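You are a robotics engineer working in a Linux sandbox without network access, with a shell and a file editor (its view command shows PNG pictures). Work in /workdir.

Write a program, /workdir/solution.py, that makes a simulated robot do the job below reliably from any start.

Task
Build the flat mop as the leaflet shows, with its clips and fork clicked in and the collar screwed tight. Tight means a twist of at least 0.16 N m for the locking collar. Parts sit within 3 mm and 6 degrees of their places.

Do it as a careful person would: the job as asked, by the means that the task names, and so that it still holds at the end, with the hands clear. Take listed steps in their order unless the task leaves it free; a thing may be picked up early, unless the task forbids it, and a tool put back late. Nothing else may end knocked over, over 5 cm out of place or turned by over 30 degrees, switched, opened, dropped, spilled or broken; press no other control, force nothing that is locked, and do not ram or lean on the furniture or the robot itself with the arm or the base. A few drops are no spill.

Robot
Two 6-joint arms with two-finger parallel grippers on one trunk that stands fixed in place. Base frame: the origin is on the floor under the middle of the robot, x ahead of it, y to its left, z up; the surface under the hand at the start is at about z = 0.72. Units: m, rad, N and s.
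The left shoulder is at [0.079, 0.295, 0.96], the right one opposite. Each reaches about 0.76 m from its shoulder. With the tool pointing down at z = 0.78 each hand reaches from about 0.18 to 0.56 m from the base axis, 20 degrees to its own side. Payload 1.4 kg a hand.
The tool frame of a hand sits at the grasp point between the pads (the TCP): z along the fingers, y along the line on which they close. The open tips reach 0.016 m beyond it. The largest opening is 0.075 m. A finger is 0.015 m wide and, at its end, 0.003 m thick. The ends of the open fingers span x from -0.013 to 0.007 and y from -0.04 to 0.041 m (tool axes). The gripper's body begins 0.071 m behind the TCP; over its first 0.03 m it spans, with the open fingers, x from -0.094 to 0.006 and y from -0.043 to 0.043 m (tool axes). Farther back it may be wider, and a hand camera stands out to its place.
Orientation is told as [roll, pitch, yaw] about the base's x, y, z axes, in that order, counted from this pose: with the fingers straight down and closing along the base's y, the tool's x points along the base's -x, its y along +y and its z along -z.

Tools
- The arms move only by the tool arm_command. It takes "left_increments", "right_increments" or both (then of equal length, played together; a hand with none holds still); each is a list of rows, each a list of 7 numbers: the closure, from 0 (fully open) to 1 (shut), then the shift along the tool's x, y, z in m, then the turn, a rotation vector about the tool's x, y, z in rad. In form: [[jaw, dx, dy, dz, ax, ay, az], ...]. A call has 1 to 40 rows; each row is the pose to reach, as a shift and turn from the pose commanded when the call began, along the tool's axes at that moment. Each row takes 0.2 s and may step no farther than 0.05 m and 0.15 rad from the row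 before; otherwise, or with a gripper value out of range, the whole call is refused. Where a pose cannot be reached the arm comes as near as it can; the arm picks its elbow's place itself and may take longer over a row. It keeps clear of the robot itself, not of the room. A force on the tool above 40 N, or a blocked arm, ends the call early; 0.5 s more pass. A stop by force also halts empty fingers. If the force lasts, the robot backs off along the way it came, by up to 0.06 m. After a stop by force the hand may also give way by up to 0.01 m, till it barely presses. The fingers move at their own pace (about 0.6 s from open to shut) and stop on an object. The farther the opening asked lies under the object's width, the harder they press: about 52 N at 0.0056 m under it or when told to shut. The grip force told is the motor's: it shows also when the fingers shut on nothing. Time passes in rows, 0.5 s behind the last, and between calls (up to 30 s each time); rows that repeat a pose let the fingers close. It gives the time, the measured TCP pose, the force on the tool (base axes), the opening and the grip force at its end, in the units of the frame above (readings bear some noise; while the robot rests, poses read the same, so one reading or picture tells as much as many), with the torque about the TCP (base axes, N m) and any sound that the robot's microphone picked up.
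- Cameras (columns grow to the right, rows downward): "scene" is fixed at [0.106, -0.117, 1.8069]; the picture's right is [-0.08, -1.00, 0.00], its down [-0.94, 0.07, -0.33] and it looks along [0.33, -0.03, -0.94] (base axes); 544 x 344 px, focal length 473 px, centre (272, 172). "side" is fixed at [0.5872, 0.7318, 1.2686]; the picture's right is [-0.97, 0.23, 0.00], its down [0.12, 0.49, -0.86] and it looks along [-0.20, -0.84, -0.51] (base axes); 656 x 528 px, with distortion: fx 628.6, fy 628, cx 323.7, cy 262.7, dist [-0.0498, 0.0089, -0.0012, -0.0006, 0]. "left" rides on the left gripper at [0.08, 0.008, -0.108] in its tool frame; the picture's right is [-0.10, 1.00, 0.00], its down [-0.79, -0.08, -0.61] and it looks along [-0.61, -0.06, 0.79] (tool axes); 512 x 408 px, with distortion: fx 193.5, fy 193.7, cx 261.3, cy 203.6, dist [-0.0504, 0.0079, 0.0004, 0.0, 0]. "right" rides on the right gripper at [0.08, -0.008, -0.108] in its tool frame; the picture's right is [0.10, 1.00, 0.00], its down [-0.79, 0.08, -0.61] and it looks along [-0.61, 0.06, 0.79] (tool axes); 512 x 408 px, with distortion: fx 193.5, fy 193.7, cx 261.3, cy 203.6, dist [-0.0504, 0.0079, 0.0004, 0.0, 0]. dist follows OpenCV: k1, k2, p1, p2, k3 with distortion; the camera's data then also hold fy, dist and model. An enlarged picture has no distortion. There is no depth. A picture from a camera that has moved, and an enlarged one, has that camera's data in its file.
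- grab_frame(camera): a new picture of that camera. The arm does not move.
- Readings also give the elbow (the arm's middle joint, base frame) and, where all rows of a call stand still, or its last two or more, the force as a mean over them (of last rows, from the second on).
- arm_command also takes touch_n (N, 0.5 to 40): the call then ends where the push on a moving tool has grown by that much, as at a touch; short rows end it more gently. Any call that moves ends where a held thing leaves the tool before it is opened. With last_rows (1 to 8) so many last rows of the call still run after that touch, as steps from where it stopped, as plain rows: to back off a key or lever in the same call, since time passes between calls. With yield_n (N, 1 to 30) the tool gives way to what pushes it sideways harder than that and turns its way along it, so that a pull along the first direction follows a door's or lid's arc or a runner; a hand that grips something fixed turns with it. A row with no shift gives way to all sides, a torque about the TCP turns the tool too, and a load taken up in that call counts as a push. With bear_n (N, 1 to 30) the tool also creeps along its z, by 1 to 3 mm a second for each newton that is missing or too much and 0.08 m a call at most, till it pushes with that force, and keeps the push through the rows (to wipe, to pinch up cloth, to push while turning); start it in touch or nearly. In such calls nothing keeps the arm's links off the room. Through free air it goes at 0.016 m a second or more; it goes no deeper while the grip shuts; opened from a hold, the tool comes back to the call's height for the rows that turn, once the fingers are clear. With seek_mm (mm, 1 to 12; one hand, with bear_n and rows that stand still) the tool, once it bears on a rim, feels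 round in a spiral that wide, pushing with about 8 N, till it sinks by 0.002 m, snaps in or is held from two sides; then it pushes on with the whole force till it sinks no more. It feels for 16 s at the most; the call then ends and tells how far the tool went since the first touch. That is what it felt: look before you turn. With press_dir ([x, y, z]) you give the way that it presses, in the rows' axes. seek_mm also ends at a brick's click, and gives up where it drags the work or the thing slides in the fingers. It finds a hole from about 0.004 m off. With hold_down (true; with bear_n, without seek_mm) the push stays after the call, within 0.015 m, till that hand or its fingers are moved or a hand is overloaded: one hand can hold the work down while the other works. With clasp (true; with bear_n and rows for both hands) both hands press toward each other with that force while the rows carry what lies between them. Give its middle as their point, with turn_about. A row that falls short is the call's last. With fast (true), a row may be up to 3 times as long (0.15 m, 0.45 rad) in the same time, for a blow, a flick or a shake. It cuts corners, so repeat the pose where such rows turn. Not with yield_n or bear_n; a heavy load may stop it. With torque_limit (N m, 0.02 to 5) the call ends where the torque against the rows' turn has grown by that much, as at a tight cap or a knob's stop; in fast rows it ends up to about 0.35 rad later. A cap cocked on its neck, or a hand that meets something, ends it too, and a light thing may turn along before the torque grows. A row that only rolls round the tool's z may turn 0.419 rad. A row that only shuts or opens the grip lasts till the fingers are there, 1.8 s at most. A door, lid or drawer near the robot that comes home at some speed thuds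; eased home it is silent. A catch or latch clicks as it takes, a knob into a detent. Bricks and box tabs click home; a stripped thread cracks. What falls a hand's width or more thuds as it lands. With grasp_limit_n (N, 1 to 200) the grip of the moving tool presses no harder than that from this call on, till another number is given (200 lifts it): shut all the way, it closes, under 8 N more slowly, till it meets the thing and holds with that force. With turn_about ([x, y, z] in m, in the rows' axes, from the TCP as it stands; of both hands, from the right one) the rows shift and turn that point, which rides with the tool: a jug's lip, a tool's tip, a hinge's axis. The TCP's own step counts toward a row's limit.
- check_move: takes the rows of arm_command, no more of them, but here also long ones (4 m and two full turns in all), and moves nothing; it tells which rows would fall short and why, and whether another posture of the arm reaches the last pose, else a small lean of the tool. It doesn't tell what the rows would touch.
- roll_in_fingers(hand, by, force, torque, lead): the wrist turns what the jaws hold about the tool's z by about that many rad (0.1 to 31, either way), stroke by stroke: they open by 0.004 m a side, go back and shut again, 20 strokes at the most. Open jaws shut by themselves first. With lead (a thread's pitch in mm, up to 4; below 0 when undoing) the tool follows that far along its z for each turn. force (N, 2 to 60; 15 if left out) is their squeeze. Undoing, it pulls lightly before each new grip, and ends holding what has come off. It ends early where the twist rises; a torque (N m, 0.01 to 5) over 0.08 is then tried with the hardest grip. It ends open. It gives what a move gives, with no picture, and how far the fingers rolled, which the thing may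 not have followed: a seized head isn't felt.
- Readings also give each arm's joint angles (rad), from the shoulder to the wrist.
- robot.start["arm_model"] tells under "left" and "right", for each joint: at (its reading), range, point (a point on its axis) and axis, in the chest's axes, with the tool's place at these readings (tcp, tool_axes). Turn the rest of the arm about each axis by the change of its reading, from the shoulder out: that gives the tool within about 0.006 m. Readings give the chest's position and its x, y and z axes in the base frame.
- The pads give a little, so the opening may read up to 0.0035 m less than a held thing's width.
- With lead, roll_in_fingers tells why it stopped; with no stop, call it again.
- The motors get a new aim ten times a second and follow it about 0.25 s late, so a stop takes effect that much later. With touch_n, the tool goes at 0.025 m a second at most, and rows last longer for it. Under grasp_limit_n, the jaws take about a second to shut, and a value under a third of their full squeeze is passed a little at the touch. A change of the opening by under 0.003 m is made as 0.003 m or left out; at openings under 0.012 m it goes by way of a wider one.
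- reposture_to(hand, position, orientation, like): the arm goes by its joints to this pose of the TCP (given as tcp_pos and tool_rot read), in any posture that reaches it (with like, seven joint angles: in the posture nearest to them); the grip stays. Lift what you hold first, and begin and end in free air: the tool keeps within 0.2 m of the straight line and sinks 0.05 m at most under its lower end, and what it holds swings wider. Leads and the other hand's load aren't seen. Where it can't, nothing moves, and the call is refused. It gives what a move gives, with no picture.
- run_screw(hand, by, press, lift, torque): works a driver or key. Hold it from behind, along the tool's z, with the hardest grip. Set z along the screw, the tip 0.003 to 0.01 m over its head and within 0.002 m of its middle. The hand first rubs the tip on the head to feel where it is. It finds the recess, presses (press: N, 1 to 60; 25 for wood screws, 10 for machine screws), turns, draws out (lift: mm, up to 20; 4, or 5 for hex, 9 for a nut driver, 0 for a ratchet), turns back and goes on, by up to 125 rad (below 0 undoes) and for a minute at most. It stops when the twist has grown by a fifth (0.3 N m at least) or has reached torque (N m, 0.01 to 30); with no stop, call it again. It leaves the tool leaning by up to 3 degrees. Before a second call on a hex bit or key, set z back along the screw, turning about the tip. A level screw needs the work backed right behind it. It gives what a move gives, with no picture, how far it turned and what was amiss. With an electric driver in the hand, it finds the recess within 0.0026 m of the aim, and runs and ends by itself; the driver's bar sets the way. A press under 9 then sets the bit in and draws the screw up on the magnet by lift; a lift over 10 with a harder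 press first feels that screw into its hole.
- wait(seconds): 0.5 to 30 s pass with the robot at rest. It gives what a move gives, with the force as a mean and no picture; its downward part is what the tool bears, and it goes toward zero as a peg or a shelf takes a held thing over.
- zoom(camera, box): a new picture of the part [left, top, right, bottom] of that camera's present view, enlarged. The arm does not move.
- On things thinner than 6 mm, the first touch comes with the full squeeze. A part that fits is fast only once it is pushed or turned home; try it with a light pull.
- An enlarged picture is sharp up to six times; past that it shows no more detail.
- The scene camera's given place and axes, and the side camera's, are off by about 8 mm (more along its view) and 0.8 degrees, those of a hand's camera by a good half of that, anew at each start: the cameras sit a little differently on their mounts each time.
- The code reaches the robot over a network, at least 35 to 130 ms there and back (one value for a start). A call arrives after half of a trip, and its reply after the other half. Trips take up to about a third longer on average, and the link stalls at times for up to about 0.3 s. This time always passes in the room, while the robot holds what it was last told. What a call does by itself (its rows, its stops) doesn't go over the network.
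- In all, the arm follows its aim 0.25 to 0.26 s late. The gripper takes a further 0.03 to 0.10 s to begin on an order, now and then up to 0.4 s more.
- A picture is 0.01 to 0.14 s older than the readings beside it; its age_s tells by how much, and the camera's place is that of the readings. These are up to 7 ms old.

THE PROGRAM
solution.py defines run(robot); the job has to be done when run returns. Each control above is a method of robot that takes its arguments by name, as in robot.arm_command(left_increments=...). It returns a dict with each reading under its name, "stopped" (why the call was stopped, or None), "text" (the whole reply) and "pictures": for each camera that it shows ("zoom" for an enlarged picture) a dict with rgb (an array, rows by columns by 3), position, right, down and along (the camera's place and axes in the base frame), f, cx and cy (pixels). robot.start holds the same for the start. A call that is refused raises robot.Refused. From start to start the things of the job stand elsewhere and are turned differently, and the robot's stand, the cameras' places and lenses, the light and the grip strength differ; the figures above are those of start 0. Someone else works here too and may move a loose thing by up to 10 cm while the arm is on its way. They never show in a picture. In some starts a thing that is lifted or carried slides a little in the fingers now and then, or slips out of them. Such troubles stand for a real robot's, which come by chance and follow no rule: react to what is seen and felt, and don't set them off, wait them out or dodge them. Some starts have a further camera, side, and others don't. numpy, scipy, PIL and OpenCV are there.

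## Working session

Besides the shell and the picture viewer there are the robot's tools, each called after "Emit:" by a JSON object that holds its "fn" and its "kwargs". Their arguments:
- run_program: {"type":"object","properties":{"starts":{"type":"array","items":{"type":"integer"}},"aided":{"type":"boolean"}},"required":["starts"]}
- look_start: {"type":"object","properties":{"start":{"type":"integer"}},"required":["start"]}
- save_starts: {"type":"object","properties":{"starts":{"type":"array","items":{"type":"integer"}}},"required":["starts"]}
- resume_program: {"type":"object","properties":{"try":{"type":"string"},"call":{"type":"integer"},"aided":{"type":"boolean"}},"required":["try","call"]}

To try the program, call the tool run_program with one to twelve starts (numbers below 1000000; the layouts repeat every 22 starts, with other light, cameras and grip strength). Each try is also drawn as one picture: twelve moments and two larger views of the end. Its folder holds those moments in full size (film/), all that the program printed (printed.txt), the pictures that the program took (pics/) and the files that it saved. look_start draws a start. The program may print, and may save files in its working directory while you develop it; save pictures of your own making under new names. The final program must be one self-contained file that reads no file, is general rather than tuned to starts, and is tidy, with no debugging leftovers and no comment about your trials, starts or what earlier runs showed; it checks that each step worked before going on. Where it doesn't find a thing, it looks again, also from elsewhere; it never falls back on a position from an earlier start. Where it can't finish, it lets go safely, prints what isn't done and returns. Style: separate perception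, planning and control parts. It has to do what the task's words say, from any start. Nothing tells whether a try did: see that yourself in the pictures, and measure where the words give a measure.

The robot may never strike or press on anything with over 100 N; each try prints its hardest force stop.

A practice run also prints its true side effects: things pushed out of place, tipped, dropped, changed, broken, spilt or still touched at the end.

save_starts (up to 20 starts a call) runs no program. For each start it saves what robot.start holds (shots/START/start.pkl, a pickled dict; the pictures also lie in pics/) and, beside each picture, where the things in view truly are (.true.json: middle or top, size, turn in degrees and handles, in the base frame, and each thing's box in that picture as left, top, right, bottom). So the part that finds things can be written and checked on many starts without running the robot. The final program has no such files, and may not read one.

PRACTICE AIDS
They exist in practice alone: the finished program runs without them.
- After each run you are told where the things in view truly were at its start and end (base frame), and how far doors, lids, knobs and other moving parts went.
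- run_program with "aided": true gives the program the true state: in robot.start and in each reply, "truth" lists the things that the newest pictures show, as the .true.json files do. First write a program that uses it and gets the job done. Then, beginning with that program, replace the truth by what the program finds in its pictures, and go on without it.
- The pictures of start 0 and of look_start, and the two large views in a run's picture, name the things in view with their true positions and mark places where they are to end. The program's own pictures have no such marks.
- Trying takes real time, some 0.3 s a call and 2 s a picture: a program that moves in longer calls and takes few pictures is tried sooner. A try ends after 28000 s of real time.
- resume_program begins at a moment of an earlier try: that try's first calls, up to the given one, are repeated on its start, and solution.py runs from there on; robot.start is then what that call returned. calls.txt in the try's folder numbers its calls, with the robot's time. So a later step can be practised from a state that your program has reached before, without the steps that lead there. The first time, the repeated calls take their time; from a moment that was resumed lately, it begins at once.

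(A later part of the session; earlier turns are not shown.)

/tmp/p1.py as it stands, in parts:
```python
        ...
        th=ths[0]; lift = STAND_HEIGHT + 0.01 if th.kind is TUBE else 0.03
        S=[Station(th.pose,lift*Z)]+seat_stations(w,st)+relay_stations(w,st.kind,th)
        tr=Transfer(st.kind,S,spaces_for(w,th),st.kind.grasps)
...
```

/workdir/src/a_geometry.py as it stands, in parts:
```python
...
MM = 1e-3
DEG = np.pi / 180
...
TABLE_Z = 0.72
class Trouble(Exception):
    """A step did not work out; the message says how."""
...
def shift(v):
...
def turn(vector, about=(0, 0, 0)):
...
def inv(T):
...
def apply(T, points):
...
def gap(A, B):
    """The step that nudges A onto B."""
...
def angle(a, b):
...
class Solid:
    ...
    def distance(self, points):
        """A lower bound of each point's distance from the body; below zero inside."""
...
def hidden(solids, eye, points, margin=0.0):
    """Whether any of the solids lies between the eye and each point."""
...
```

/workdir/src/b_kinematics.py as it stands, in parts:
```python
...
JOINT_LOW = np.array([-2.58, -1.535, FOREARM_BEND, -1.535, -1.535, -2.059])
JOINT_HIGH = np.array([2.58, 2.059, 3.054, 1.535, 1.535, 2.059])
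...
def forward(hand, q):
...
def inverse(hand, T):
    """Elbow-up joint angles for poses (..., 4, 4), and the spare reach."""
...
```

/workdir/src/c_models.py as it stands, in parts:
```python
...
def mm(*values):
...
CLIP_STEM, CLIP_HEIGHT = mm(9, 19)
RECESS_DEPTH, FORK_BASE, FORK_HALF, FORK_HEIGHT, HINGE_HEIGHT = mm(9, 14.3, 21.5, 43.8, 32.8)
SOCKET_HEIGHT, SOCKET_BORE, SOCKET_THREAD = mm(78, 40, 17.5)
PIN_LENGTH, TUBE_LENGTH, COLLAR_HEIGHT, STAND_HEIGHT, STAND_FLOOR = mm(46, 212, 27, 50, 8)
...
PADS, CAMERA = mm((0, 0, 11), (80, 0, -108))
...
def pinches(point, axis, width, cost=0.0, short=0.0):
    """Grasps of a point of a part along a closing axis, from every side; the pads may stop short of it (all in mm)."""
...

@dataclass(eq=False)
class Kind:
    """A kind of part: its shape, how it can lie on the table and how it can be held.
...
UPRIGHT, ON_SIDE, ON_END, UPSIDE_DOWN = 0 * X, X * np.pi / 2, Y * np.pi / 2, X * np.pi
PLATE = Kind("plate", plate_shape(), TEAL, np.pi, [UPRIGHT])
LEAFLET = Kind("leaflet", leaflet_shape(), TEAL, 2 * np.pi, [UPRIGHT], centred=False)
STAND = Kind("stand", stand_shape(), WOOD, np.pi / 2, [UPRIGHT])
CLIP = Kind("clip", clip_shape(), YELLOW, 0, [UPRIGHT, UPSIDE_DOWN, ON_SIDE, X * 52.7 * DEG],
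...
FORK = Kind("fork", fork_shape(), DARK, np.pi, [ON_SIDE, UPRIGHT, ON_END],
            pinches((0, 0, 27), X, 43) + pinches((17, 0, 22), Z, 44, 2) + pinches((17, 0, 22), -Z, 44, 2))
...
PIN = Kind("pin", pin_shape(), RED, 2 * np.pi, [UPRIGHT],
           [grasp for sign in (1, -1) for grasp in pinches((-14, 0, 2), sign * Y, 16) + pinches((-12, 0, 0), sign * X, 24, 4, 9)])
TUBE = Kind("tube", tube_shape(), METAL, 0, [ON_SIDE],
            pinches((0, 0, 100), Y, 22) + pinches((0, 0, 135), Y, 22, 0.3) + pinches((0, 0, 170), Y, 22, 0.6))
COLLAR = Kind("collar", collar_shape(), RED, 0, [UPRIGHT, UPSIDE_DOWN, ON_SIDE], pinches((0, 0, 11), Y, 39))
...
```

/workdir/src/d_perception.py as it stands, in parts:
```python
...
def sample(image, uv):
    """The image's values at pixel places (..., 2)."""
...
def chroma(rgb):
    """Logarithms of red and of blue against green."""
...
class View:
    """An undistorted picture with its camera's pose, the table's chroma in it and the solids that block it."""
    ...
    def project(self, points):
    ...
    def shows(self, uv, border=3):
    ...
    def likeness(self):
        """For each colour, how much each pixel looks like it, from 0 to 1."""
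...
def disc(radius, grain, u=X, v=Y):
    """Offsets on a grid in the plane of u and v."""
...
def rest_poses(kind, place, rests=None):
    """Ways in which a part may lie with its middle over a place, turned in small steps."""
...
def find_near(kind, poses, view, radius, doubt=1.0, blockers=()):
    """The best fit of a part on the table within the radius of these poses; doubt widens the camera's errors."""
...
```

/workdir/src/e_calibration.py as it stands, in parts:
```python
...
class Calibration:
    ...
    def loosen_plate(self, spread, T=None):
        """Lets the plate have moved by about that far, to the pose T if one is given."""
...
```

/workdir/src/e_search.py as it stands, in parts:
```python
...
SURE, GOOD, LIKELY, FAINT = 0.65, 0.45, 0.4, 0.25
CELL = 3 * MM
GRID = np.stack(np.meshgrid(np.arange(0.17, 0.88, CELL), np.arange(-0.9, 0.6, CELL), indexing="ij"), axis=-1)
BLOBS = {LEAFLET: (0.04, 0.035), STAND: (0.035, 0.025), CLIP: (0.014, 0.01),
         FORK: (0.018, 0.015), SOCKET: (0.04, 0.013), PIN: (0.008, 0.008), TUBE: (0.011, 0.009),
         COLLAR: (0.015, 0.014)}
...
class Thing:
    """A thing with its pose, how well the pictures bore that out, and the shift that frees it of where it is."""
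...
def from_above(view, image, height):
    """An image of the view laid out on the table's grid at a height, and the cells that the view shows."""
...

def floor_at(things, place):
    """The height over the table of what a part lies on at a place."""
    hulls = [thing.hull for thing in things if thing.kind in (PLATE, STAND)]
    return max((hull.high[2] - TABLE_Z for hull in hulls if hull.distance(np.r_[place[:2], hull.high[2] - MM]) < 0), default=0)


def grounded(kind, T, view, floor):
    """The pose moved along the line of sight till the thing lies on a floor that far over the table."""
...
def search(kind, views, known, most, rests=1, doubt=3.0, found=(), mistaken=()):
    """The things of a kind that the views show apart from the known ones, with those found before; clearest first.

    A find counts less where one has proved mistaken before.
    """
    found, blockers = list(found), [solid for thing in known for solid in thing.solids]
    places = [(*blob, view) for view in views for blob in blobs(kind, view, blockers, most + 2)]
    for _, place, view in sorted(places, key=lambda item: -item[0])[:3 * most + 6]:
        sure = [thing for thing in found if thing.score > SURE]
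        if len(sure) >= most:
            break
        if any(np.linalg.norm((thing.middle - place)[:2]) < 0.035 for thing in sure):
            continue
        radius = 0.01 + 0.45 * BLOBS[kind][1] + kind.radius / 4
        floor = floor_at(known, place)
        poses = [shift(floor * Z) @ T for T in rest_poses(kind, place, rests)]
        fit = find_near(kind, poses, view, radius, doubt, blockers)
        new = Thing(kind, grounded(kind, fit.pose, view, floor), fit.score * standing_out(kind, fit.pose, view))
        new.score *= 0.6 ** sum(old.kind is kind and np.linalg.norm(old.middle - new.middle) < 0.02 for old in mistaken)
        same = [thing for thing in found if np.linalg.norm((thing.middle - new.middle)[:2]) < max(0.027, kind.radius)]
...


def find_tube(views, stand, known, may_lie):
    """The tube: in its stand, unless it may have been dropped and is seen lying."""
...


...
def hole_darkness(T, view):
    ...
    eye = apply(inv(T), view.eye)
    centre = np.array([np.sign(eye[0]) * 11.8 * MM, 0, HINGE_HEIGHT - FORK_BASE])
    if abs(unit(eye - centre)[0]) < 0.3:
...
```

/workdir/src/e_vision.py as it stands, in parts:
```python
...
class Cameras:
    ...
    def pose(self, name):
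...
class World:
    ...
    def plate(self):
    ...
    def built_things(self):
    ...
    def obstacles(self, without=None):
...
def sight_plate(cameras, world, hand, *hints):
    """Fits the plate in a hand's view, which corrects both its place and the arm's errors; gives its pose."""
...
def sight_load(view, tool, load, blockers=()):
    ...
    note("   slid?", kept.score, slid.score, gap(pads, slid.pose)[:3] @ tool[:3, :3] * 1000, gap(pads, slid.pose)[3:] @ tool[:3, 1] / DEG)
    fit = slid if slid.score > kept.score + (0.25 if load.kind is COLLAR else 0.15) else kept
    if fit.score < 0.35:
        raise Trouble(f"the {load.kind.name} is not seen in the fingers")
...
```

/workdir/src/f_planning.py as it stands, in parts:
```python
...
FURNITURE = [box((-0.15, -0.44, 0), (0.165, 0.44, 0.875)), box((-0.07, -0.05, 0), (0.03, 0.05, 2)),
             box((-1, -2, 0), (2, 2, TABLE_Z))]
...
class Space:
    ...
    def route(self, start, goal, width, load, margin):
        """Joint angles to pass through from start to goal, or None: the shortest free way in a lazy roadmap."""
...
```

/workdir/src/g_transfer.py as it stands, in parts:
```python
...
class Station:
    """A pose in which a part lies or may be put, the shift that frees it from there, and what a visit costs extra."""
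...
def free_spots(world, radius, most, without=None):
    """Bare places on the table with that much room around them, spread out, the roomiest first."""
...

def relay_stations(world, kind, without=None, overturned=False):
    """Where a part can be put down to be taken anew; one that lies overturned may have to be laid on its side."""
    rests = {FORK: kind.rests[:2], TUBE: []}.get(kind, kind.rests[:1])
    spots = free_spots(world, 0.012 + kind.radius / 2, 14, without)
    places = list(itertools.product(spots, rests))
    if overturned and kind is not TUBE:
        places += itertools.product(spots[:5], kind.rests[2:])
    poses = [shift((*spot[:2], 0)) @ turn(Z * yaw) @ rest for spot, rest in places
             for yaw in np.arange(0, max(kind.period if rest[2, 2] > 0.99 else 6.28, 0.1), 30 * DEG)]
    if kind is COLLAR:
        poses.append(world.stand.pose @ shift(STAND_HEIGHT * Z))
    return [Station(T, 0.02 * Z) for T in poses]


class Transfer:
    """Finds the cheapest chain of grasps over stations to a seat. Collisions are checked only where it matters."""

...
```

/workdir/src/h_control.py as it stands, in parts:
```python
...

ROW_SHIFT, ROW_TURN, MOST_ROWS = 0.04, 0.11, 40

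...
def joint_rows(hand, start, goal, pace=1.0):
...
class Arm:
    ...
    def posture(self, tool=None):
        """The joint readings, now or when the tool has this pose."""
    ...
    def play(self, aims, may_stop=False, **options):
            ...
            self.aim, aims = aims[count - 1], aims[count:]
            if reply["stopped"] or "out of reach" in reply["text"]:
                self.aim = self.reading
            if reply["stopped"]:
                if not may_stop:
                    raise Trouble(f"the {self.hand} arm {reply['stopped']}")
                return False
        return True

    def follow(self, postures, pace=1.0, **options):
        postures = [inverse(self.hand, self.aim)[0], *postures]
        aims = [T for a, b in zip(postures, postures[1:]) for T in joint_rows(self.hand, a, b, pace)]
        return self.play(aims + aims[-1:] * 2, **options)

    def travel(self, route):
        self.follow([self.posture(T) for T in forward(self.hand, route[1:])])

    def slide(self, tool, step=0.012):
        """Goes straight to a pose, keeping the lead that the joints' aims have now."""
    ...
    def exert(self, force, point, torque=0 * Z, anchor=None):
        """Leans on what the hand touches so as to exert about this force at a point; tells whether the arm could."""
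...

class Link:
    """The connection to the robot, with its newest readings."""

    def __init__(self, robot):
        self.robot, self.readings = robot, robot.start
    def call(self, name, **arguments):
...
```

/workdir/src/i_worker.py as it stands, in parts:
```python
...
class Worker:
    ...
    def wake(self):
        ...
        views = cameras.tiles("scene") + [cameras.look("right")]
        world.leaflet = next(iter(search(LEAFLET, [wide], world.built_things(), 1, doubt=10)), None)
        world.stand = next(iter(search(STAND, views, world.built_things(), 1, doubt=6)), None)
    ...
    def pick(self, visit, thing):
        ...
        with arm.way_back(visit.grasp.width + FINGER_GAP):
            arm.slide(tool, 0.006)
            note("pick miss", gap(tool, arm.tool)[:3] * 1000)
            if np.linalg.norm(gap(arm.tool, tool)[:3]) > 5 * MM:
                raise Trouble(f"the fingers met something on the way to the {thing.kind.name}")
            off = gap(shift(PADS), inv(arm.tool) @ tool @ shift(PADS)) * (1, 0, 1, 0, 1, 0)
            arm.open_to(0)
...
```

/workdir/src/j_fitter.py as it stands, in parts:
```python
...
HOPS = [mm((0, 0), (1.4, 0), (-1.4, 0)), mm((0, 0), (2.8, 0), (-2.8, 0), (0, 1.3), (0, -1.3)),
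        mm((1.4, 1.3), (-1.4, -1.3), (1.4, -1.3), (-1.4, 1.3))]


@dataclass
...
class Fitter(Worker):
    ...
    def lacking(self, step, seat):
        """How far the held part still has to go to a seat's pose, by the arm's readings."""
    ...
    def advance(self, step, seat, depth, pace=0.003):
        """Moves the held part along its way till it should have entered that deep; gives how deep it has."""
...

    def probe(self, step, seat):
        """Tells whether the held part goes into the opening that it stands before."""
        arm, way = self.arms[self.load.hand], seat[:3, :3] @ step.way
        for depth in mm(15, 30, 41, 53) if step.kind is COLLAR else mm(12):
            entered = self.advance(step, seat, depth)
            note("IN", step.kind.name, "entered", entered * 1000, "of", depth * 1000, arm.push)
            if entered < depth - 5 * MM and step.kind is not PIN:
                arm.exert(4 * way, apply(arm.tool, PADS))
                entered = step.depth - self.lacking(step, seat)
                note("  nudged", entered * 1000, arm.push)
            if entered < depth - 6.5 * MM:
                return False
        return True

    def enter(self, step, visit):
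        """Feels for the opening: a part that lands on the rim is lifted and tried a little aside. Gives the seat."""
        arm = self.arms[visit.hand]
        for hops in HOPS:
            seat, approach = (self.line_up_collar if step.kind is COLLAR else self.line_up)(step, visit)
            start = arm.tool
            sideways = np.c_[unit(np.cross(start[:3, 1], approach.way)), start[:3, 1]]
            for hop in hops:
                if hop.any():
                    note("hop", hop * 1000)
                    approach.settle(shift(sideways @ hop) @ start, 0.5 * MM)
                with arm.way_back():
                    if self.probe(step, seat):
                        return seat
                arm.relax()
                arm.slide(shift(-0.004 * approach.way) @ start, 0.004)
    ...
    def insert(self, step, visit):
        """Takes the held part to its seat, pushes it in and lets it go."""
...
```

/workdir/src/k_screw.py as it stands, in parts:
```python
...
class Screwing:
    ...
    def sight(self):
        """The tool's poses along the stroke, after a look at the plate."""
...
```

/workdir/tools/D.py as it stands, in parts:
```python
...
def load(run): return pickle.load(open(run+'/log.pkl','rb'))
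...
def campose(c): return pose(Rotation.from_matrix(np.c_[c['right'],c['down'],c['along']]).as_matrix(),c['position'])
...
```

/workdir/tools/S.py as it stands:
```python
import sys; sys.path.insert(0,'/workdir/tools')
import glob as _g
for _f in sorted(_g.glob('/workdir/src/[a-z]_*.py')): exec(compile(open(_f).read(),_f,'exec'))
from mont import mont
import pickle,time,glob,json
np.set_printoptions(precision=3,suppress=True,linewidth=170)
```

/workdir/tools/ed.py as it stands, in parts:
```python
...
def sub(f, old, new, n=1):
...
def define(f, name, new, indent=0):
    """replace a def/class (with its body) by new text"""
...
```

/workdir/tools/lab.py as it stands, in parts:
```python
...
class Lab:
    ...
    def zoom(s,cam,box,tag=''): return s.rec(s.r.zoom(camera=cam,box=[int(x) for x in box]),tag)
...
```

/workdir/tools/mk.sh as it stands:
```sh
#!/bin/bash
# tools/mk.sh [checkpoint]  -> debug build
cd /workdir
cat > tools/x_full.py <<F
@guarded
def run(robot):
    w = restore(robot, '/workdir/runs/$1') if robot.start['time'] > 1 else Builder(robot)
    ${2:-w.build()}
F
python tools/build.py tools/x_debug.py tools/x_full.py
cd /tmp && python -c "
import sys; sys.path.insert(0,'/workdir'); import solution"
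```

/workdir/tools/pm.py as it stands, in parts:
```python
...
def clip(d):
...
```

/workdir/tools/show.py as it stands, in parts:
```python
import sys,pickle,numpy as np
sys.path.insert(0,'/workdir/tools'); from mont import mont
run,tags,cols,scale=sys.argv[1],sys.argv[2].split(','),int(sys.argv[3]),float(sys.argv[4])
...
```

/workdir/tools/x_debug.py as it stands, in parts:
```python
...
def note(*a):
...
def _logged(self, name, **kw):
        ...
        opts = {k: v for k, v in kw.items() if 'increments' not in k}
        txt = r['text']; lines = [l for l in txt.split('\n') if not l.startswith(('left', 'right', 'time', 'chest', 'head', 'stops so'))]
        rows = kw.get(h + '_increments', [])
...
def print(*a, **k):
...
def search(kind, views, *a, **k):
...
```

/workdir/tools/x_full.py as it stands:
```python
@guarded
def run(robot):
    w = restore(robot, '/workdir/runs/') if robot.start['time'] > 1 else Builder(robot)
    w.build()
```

```bash
cd /workdir; cp -r src src_bak_030; cat > /tmp/e.py <<'E'
import sys; sys.path.insert(0,'/workdir/tools')
from ed import *
# pin seat and grasps
sub('c_models','RECESS_DEPTH, FORK_BASE, FORK_HALF, FORK_HEIGHT, HINGE_HEIGHT = mm(9, 14.3, 21.5, 43.8, 32.8)\nSOCKET_HEIGHT, SOCKET_BORE, SOCKET_THREAD = mm(78, 40, 17.5)',
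 'RECESS_DEPTH, FORK_BASE, FORK_HALF, FORK_HEIGHT, HINGE_HEIGHT = mm(9, 14.3, 21.5, 43.8, 33.9)\nSOCKET_HEIGHT, SOCKET_BORE, SOCKET_THREAD, SOCKET_HOLE = mm(78, 40, 17.5, 18.5)')
sub('e_search','0, HINGE_HEIGHT - FORK_BASE])','0, SOCKET_HOLE])')
sub('c_models','''@dataclass(eq=False)
class Kind:''','''def pin_grasps():
    """Grasps of the pin's head; those in which it hides the shaft from the hand's camera are liked less."""
    grasps = [grasp for sign in (1, -1)
              for grasp in pinches((-14, 0, 2), sign * Y, 16) + pinches((-12, 0, 0), sign * X, 24, 4, 9)]
    return [replace(grasp, cost=grasp.cost + 2 * (angle(PIN_LENGTH * X - apply(grasp.tool, CAMERA), X) < 22 * DEG))
            for grasp in grasps]


@dataclass(eq=False)
class Kind:''')
sub('c_models','''[UPRIGHT],
           [grasp for sign in (1, -1) for grasp in pinches((-14, 0, 2), sign * Y, 16) + pinches((-12, 0, 0), sign * X, 24, 4, 9)])''','[UPRIGHT], pin_grasps())')
# slid test
sub('e_vision','''    fit = slid if slid.score > kept.score + (0.25 if load.kind is COLLAR else 0.15) else kept
''','''    clearer = slid.score > kept.score + (0.25 if load.kind is COLLAR else 0.15)
    fit = slid if clearer and slid.support * slid.count > kept.support * kept.count else kept
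''')
# blobs on two floors, leaflet
define('e_search','blobs','''
def blobs(kind, view, known, most):
    """Places where the view shows a patch of the part's colour and about its size, each after its clearness."""
    found, blockers = [], view.blockers + [solid for thing in known for solid in thing.solids]
    height, size = BLOBS[kind]
    for floor in (0, STAND_HEIGHT):
        like, shown = from_above(view, view.likeness[kind.colour], floor + height)
        inner, outer, seen = (cv2.GaussianBlur(image, (0, 0), share * size / CELL)
                              for image, share in ((like, 0.5), (like, 1.6), (shown.astype(np.float32), 1.6)))
        response = (inner - outer / np.maximum(seen, 0.3)) * shown
        peaks = (response > 0.12) & (response == cv2.dilate(response, np.ones((2 * int(1.5 * size / CELL) + 1,) * 2)))
        places = np.c_[GRID[peaks], np.full(peaks.sum(), TABLE_Z + floor + height)]
        free = ~hidden(blockers, view.eye, places, 6 * MM) & (np.abs(floor_at(known, places) - floor) < STAND_HEIGHT / 2)
        found += zip(response[peaks][free], places[free])
    return sorted(found, key=lambda blob: -blob[0])[:most]
''')
define('e_search','floor_at','''
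def floor_at(things, places):
    """The height over the table of what a part lies on at places (..., 3)."""
    floor = np.zeros(np.shape(places)[:-1])
    for hull in (thing.hull for thing in things if thing.kind in (PLATE, STAND)):
        over = hull.distance(places * (1, 1, 0) + (hull.high[2] - MM) * Z) < 0
        floor = np.maximum(floor, over * (hull.high[2] - TABLE_Z))
    return floor
''')
sub('e_search','blobs(kind, view, blockers, most + 2)','blobs(kind, view, known, most + 2)')
sub('e_search','''def find_tube(''','''def find_leaflet(views, plate):
    """The leaflet, which leans behind the parts and faces the robot; or None."""
    found = []
    for view in views:
        for _, place in blobs(LEAFLET, view, [], 7):
            if np.linalg.norm(place - plate[:3, 3]) > 0.15:
                fit = find_near(LEAFLET, [T for T in rest_poses(LEAFLET, place) if T[0, 0] > 0.8], view, 0.09, 10)
                found.append(Thing(LEAFLET, grounded(LEAFLET, fit.pose, view, 0), fit.score))
    return max((thing for thing in found if thing.score > LIKELY), key=lambda thing: thing.score, default=None)


def find_tube(''')
sub('i_worker','world.leaflet = next(iter(search(LEAFLET, [wide], world.built_things(), 1, doubt=10)), None)','world.leaflet = find_leaflet([wide, views[-1]], world.plate)')
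# joint limits
sub('h_control','''            if reply["stopped"] or "out of reach" in reply["text"]:
                self.aim = self.reading
            if reply["stopped"]:
                if not may_stop:
                    raise Trouble(f"the {self.hand} arm {reply['stopped']}")
                return False
''','''            if reply["stopped"] or "out of reach" in reply["text"]:
                self.aim = self.reading
                aims = aims and joint_rows(self.hand, self.posture(), inverse(self.hand, aims[0])[0]) + aims[1:]
            if reply["stopped"]:
                if not may_stop:
                    raise Trouble(f"the {self.hand} arm {reply['stopped']}")
                return False
''')
sub('h_control','self.follow([self.posture(T) for T in forward(self.hand, route[1:])])','self.follow([np.clip(self.posture(T), JOINT_LOW + 0.02, JOINT_HIGH - 0.02) for T in forward(self.hand, route[1:])])')
sub('h_control','''                break


class Link''','''                break
            if attempt > 1 and np.linalg.norm(miss) > 6 * MM:
                raise Trouble(f"something holds up the {arm.hand} hand")


class Link''')
# pick
sub('i_worker','''            arm.slide(tool, 0.006)
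            note("pick miss", gap(tool, arm.tool)[:3] * 1000)
            if np.linalg.norm(gap(arm.tool, tool)[:3]) > 5 * MM:
                raise Trouble(f"the fingers met something on the way to the {thing.kind.name}")
''','''            for back, allowed in mm((30, 9), (10, 7), (0, 5.5)):
                arm.slide(tool @ shift(-back * Z), 0.006)
                note("pick miss", gap(tool @ shift(-back * Z), arm.tool)[:3] * 1000)
                if np.linalg.norm(gap(arm.tool, tool @ shift(-back * Z))[:3]) > allowed:
                    raise Trouble(f"the fingers met something on the way to the {thing.kind.name}")
''')
# pin threading
sub('j_fitter','''        mm((1.4, 1.3), (-1.4, -1.3), (1.4, -1.3), (-1.4, 1.3))]
''','''        mm((1.4, 1.3), (-1.4, -1.3), (1.4, -1.3), (-1.4, 1.3))]
PIN_HOPS = [[hop] for hop in mm((0, 0), (1.1, 0), (-1.1, 0), (0, 1), (0, -1), (0, 0), (2.2, 0), (-2.2, 0))]
''')
define('j_fitter','probe','''
    def probe(self, step, seat):
        """Tries the held part in the opening that it stands before; gives the seat's pose if it goes in."""
        arm, way = self.arms[self.load.hand], seat[:3, :3] @ step.way
        for depth in mm(15, 30, 41, 53) if step.kind is COLLAR else mm(12):
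            entered = self.advance(step, seat, depth)
            note("IN", step.kind.name, "entered", entered * 1000, "of", depth * 1000, arm.push)
            if entered < depth - 5 * MM:
                arm.exert(4 * way, apply(arm.tool, PADS))
                entered = step.depth - self.lacking(step, seat)
                note("  nudged", entered * 1000, arm.push)
            if entered < depth - 6.5 * MM:
                return None
        return seat

    def probe_pin(self, step, seat):
        """Tries the pin in one hole after the other. The light plate gives way if it sticks, so each is checked by sight."""
        on_plate = min(step.seats, key=lambda T: np.linalg.norm(gap(self.world.plate @ T, seat)))
        for depth in mm(7, 17, 29, 41):
            self.advance(step, seat, depth)
            self.world.calibration.loosen_plate(3 * MM)
            with suppress(Trouble):
                seat = sight_plate(self.cameras, self.world, self.load.hand, 0.012, (), self.load) @ on_plate
            note("IN pin entered", (step.depth - self.lacking(step, seat)) * 1000, "of", depth * 1000, self.arms[self.load.hand].push @ seat[:3, :3])
            if step.depth - self.lacking(step, seat) < depth - 3.8 * MM:
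                return None
        return seat
''',4)
sub('j_fitter','        for hops in HOPS:\n','        for hops in PIN_HOPS if step.kind is PIN else HOPS:\n')
sub('j_fitter','''                    if self.probe(step, seat):
                        return seat
''','''                    entered = (self.probe_pin if step.kind is PIN else self.probe)(step, seat)
                if entered is not None:
                    return entered
''')
# tube relay
define('g_transfer','relay_stations','''
def relay_stations(world, kind, without=None, overturned=False):
    """Where a part can be put down to be taken anew; one that lies overturned may have to be laid on its side."""
    spots = free_spots(world, 0.012 + min(kind.radius / 2, 0.025), 14, without)
    places = list(itertools.product(spots, kind.rests[:2 if kind is FORK else 1]))
    if overturned:
        places += itertools.product(spots[:5], kind.rests[2:])
    poses = [shift((*spot[:2], 0)) @ turn(Z * yaw) @ rest for spot, rest in places
             for yaw in np.arange(0, max(kind.period if rest[2, 2] > 0.99 else 6.28, 0.1), 30 * DEG)]
    if kind is TUBE:
        solids = world.obstacles(without) + FURNITURE[:1]
        poses = [T for T in poses if all(solid.distance(apply(T, kind.cloud)).min() > 0.02 for solid in solids)]
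    if kind is COLLAR:
        poses.append(world.stand.pose @ shift(STAND_HEIGHT * Z))
    return [Station(T, 0.02 * Z, cost=5.0 * (kind is TUBE)) for T in poses]
''')
sub('tools/x_debug.py',"if not l.startswith(('left', 'right', 'time', 'chest', 'head', 'stops so'))]","if 'out of reach' in l or not l.startswith(('left', 'right', 'time', 'chest', 'head', 'stops so'))]")
E
python /tmp/e.py; sed -i 's/blobs(LEAFLET,v,\[\],4)/blobs(LEAFLET,v,[],4)/' /tmp/a.py; cat > /tmp/a.py <<'E'
from D import *
def wide_of(f):
    j=json.load(open(f[:-3]+'json')); rgb=cv2.imread(f)[...,::-1].copy()
    v=View(rgb,campose(j),j['f'],(j['cx']-.5,j['cy']-.5),(0,0)); v.rgb=rgb
    uv=v.project(disc(0.2,0.01)+(0.45,-0.1,TABLE_Z)); v.table_chroma=np.median(chroma(sample(v.image,uv[v.shows(uv)])),axis=1); return v
for d in sorted(glob.glob('/workdir/runs/02[57]_*')):
    v=wide_of(sorted(glob.glob(d+'/pics/*zoom.png'))[0]); t0=time.time()
    t=find_leaflet([v],shift((0.35,-0.4,0.74)) if 'start9' in d else shift((0.4,-0.1,0.74)))
    print(d[-11:],t and (round(t.score,2),t.pose[:2,3].round(2)),'%.1fs'%(time.time()-t0))
E
tools/py /tmp/a.py; cat tools/p1.py | head -50
```

```text
/025_start1 (np.float64(0.75), array([ 0.72, -0.54])) 0.4s
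/025_start2 (np.float64(0.71), array([ 0.74, -0.59])) 0.4s
/025_start3 (np.float64(0.79), array([ 0.77, -0.54])) 0.2s
/025_start4 (np.float64(0.64), array([ 0.64, -0.53])) 0.4s
/025_start5 (np.float64(0.75), array([ 0.75, -0.49])) 0.5s
/025_start6 (np.float64(0.73), array([ 0.79, -0.57])) 0.1s
027_start10 (np.float64(0.78), array([ 0.69, -0.57])) 0.4s
/027_start7 (np.float64(0.55), array([ 0.81, -0.45])) 0.5s
/027_start8 (np.float64(0.79), array([ 0.74, -0.58])) 0.3s
/027_start9 (np.float64(0.81), array([ 0.69, -0.64])) 0.5s
from D import *
import sys
def world_from(n):
    th=[]
    for f in glob.glob(f'/workdir/shots/{n}/pics/*.true.json'):
        for t in json.load(open(f))['things']:
            if t['name'] in KN and not any(np.allclose(t['centre'],u['centre']) and t['name']==u['name'] for u in th): th.append(t)
    c=Calibration(); w=World(c)
    for t in th:
        k=KN[t['name']]; T=tpose(t)
        if k is PIN: T=turn(Z*np.pi,t['centre'])@T
        if k is PLATE: c.loosen_plate(0,T)
        elif k is STAND: w.stand=Thing(k,T)
        else: w.loose.append(Thing(k,T,out=(0.06 if k is TUBE else 0.03)*Z))
    if not w.stand:
        tb=[t for t in w.loose if t.kind is TUBE]
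        w.stand=Thing(STAND,shift((*tb[0].pose[:2,3],TABLE_Z)) if tb else shift((0.4,-0.5,TABLE_Z)))
    w.bare=(GRID[...,0]>0.2)&(GRID[...,0]<0.63)&(GRID[...,1]>-0.55)&(GRID[...,1]<0.25); w.wall=-0.62
    return w
LAST=[]
_fv=Transfer.first_visit
def fv(self,*a,**k):
    r=_fv(self,*a,**k); LAST[:]=[self]; return r
Transfer.first_visit=fv
def chain():
    tr=LAST[0]; out=[]
    for v in tr.chain:
        sp=min(tr.spaces[0].calibration.posture(v.hand,T)[1] for T in Transfer.ways(v.tool[None],v.station.out[None])[0])
        out.append(v.hand[0]+'%d'%(np.degrees(np.arccos(-v.tool[2,2].clip(-1,1)))*np.sign(-v.tool[2,0]))+('!%d'%(sp*1000) if sp<0.022 else '')+('~%.0f'%(v.station.cost*10-20) if v.station.cost else ''))
    return ','.join(out)
if __name__=='__main__':
  for n in map(int,sys.argv[1:]):
    w=world_from(n); o=[]; t0=time.time()
    for st in STEPS:
        ths=[t for t in w.loose if t.kind is st.kind]
        if not ths: w.built.append((st.kind,w.free_seats(st)[0])); o.append('?'); continue
        th=ths[0]
        try:
            plan_pick(w,st,th); seat=LAST[0].chain[-1].station.seat; o.append(st.kind.name[:2]+':'+chain())
        except Trouble:
            seat=w.free_seats(st)[0]
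            try: b=plan_clearing(w,st,th); c=chain(); plan_pick(w,None,b); o.append('CLEAR '+b.kind.name+':'+chain()+' '+c)
            except Trouble: o.append(st.kind.name.upper())
        w.loose.remove(th); w.built.append((st.kind,seat))
    print(n,'%.0fs'%(time.time()-t0),*o,flush=True)
```

```bash
cd /workdir; cat > /tmp/e.py <<'E'
import sys; sys.path.insert(0,'/workdir/tools')
from ed import *
define('h_control','play','''
    def play(self, aims, may_stop=False):
        """Runs through the aims in as many calls as they need; tells whether nothing stopped the arm."""
        for _ in range(MOST_CALLS):
            steps = inv(self.aim) @ np.array(aims[:MOST_ROWS])
            turns = Rotation.from_matrix(steps[:, :3, :3]).as_rotvec()
            count = np.argmax(np.r_[np.linalg.norm(turns, axis=1), np.inf] > 2)
            rows = np.c_[np.full(len(steps), np.clip(self.closure, 0, 1)), steps[:, :3, 3], turns][:count]
            reply = self.link.call("arm_command", **{f"{self.hand}_increments": rows.tolist()})
            self.heard += re.findall(r"heard: (.*)", reply["text"])
            self.aim, aims = aims[count - 1], aims[count:]
            if reply["stopped"] or "out of reach" in reply["text"]:
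                self.aim = self.reading
                aims = aims and joint_rows(self.hand, self.posture(), inverse(self.hand, aims[0])[0]) + aims[1:]
            if reply["stopped"] and not may_stop:
                raise Trouble(f"the {self.hand} arm {reply['stopped']}")
            if reply["stopped"] or not aims:
                return not reply["stopped"]
        raise Trouble(f"the {self.hand} arm does not get there")
''',4)
sub('h_control','ROW_SHIFT, ROW_TURN, MOST_ROWS = 0.04, 0.11, 40','ROW_SHIFT, ROW_TURN, MOST_ROWS, MOST_CALLS = 0.04, 0.11, 40, 20')
sub('h_control','def follow(self, postures, pace=1.0, **options):','def follow(self, postures, pace=1.0, may_stop=False):')
sub('h_control','self.play(aims + aims[-1:] * 2, **options)','self.play(aims + aims[-1:] * 2, may_stop)')
E
python /tmp/e.py; nproc; (for g in "0 1 2 3 4" "5 6 7 8 9" "10 11 12 13 14" "15 16 17 18 19"; do tools/py tools/p1.py $g > /tmp/p_${g// /_}.txt & done; wait); cat /tmp/p_*.txt | sort -n | sed 's/cl:[^ ]* //g' | cut -c1-150; tools/mk.sh
```

```text
2
0 22s fo:l-37,l52 so:r37,r37 pi:l0,l0,r0,r0 tu:r-22,r-22 co:r0,r0,r-48,r-48
1 18s fo:l-14,l-14,l-37,l52 so:r0,r0 pi:r0,r0,l11,l11 tu:r-22,r-22 co:r0,r0,r-48,r-48
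2 17s fo:l52!17,l52,l-37,l52 so:r0,r0 pi:l0,l0,r0,r0 tu:r-22,r-22 co:r-3,r-3,r-48,r-48
3 17s fo:l45,l-45,r0,r0 so:r37,r37 pi:r11,r11 tu:r-22,r-22 co:r41,r41,r-48,r-48
4 19s fo:r0,r0,l45,l-44,l0,l0 so:r0,r0 pi:r0!20,r0 tu:r-22,r-22 co:r-7,r-7,r-48,r-48
5 27s fo:l0,l0,l-37,l52 so:r29,r29 pi:r22!19,r22,r7,r7 tu:r-22,r-22 co:r0,r0,r-48,r-48
6 11s fo:l0,l0,l52,l-37 so:r29,r29 pi:r29,r29 tu:r-22,r-22 co:r-7,r-7,r-48,r-48
7 16s fo:l-29,l60 so:r0,r0 pi:r0,r0,r11,r11 tu:r-22,r-22 co:r-7,r-7,r-48,r-48
8 23s fo:l48~11,l48,l-37,l52 so:r33,r33 pi:r33,r33,r0,r0 tu:r-22,r-22 co:r-3,r-3,r-48,r-48
9 21s fo:r48,r-41,r0,r0 so:r0,r0 pi:r11,r11 tu:r-22,r-22 co:r-15,r-15,r-48,r-48
10 16s fo:l0,l0,r52,r-37 so:r0,r0 pi:r41~22,r41 tu:r-22,r-22 co:r-3,r-3,r-48,r-48
11 11s fo:l37,l37,r52,r-37 so:r0,r0 pi:r26,r26 tu:r-22,r-22 co:r0,r0,r-48,r-48
12 20s fo:l-37,l52,l-3,l-3 so:r22,r22 pi:r18,r18,l-15,l-15 tu:r-26,r-26 co:r-18,r-18,r-48,r-48
13 31s fo:l-3,l-3,l-37,l52 so:r15,r15 pi:r29,r29,r0,r0 tu:r-22,r-22 co:r0,r0,r-48,r-48
14 20s fo:l52,l-37 so:r15,r15 pi:r0,r0,r0,r0 tu:r-22,r-22 co:r-7,r-7,r-48,r-48
15 31s fo:l45,l-45,r0,r0 so:r0,r0 pi:r0,r0 tu:r-22,r-22 co:r48,r48,r-48,r-48
16 20s fo:r45,r-44,r3,r3 so:r0,r0 pi:l41,l41,r0,r0 tu:r-22,r-22 co:r41,r41,r-48,r-48
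17 19s fo:r45,r-44,r0,r0 so:r15,r15 pi:l37,l37,l-3,l-3 tu:r-45!20,r-45 co:r22,r22,r-48!17,r-48
18 20s fo:l11,l11,l48,l-41 so:l15,l15 pi:l0,l0,r0,r0 tu:r-22,r-22 co:l41,l41,r0,r0,r-48,r-48
19 11s fo:l52,l-37 so:r45,r45 pi:r15,r15,r0,r0 tu:r-22,r-22 co:r0,r0,r-48,r-48
```

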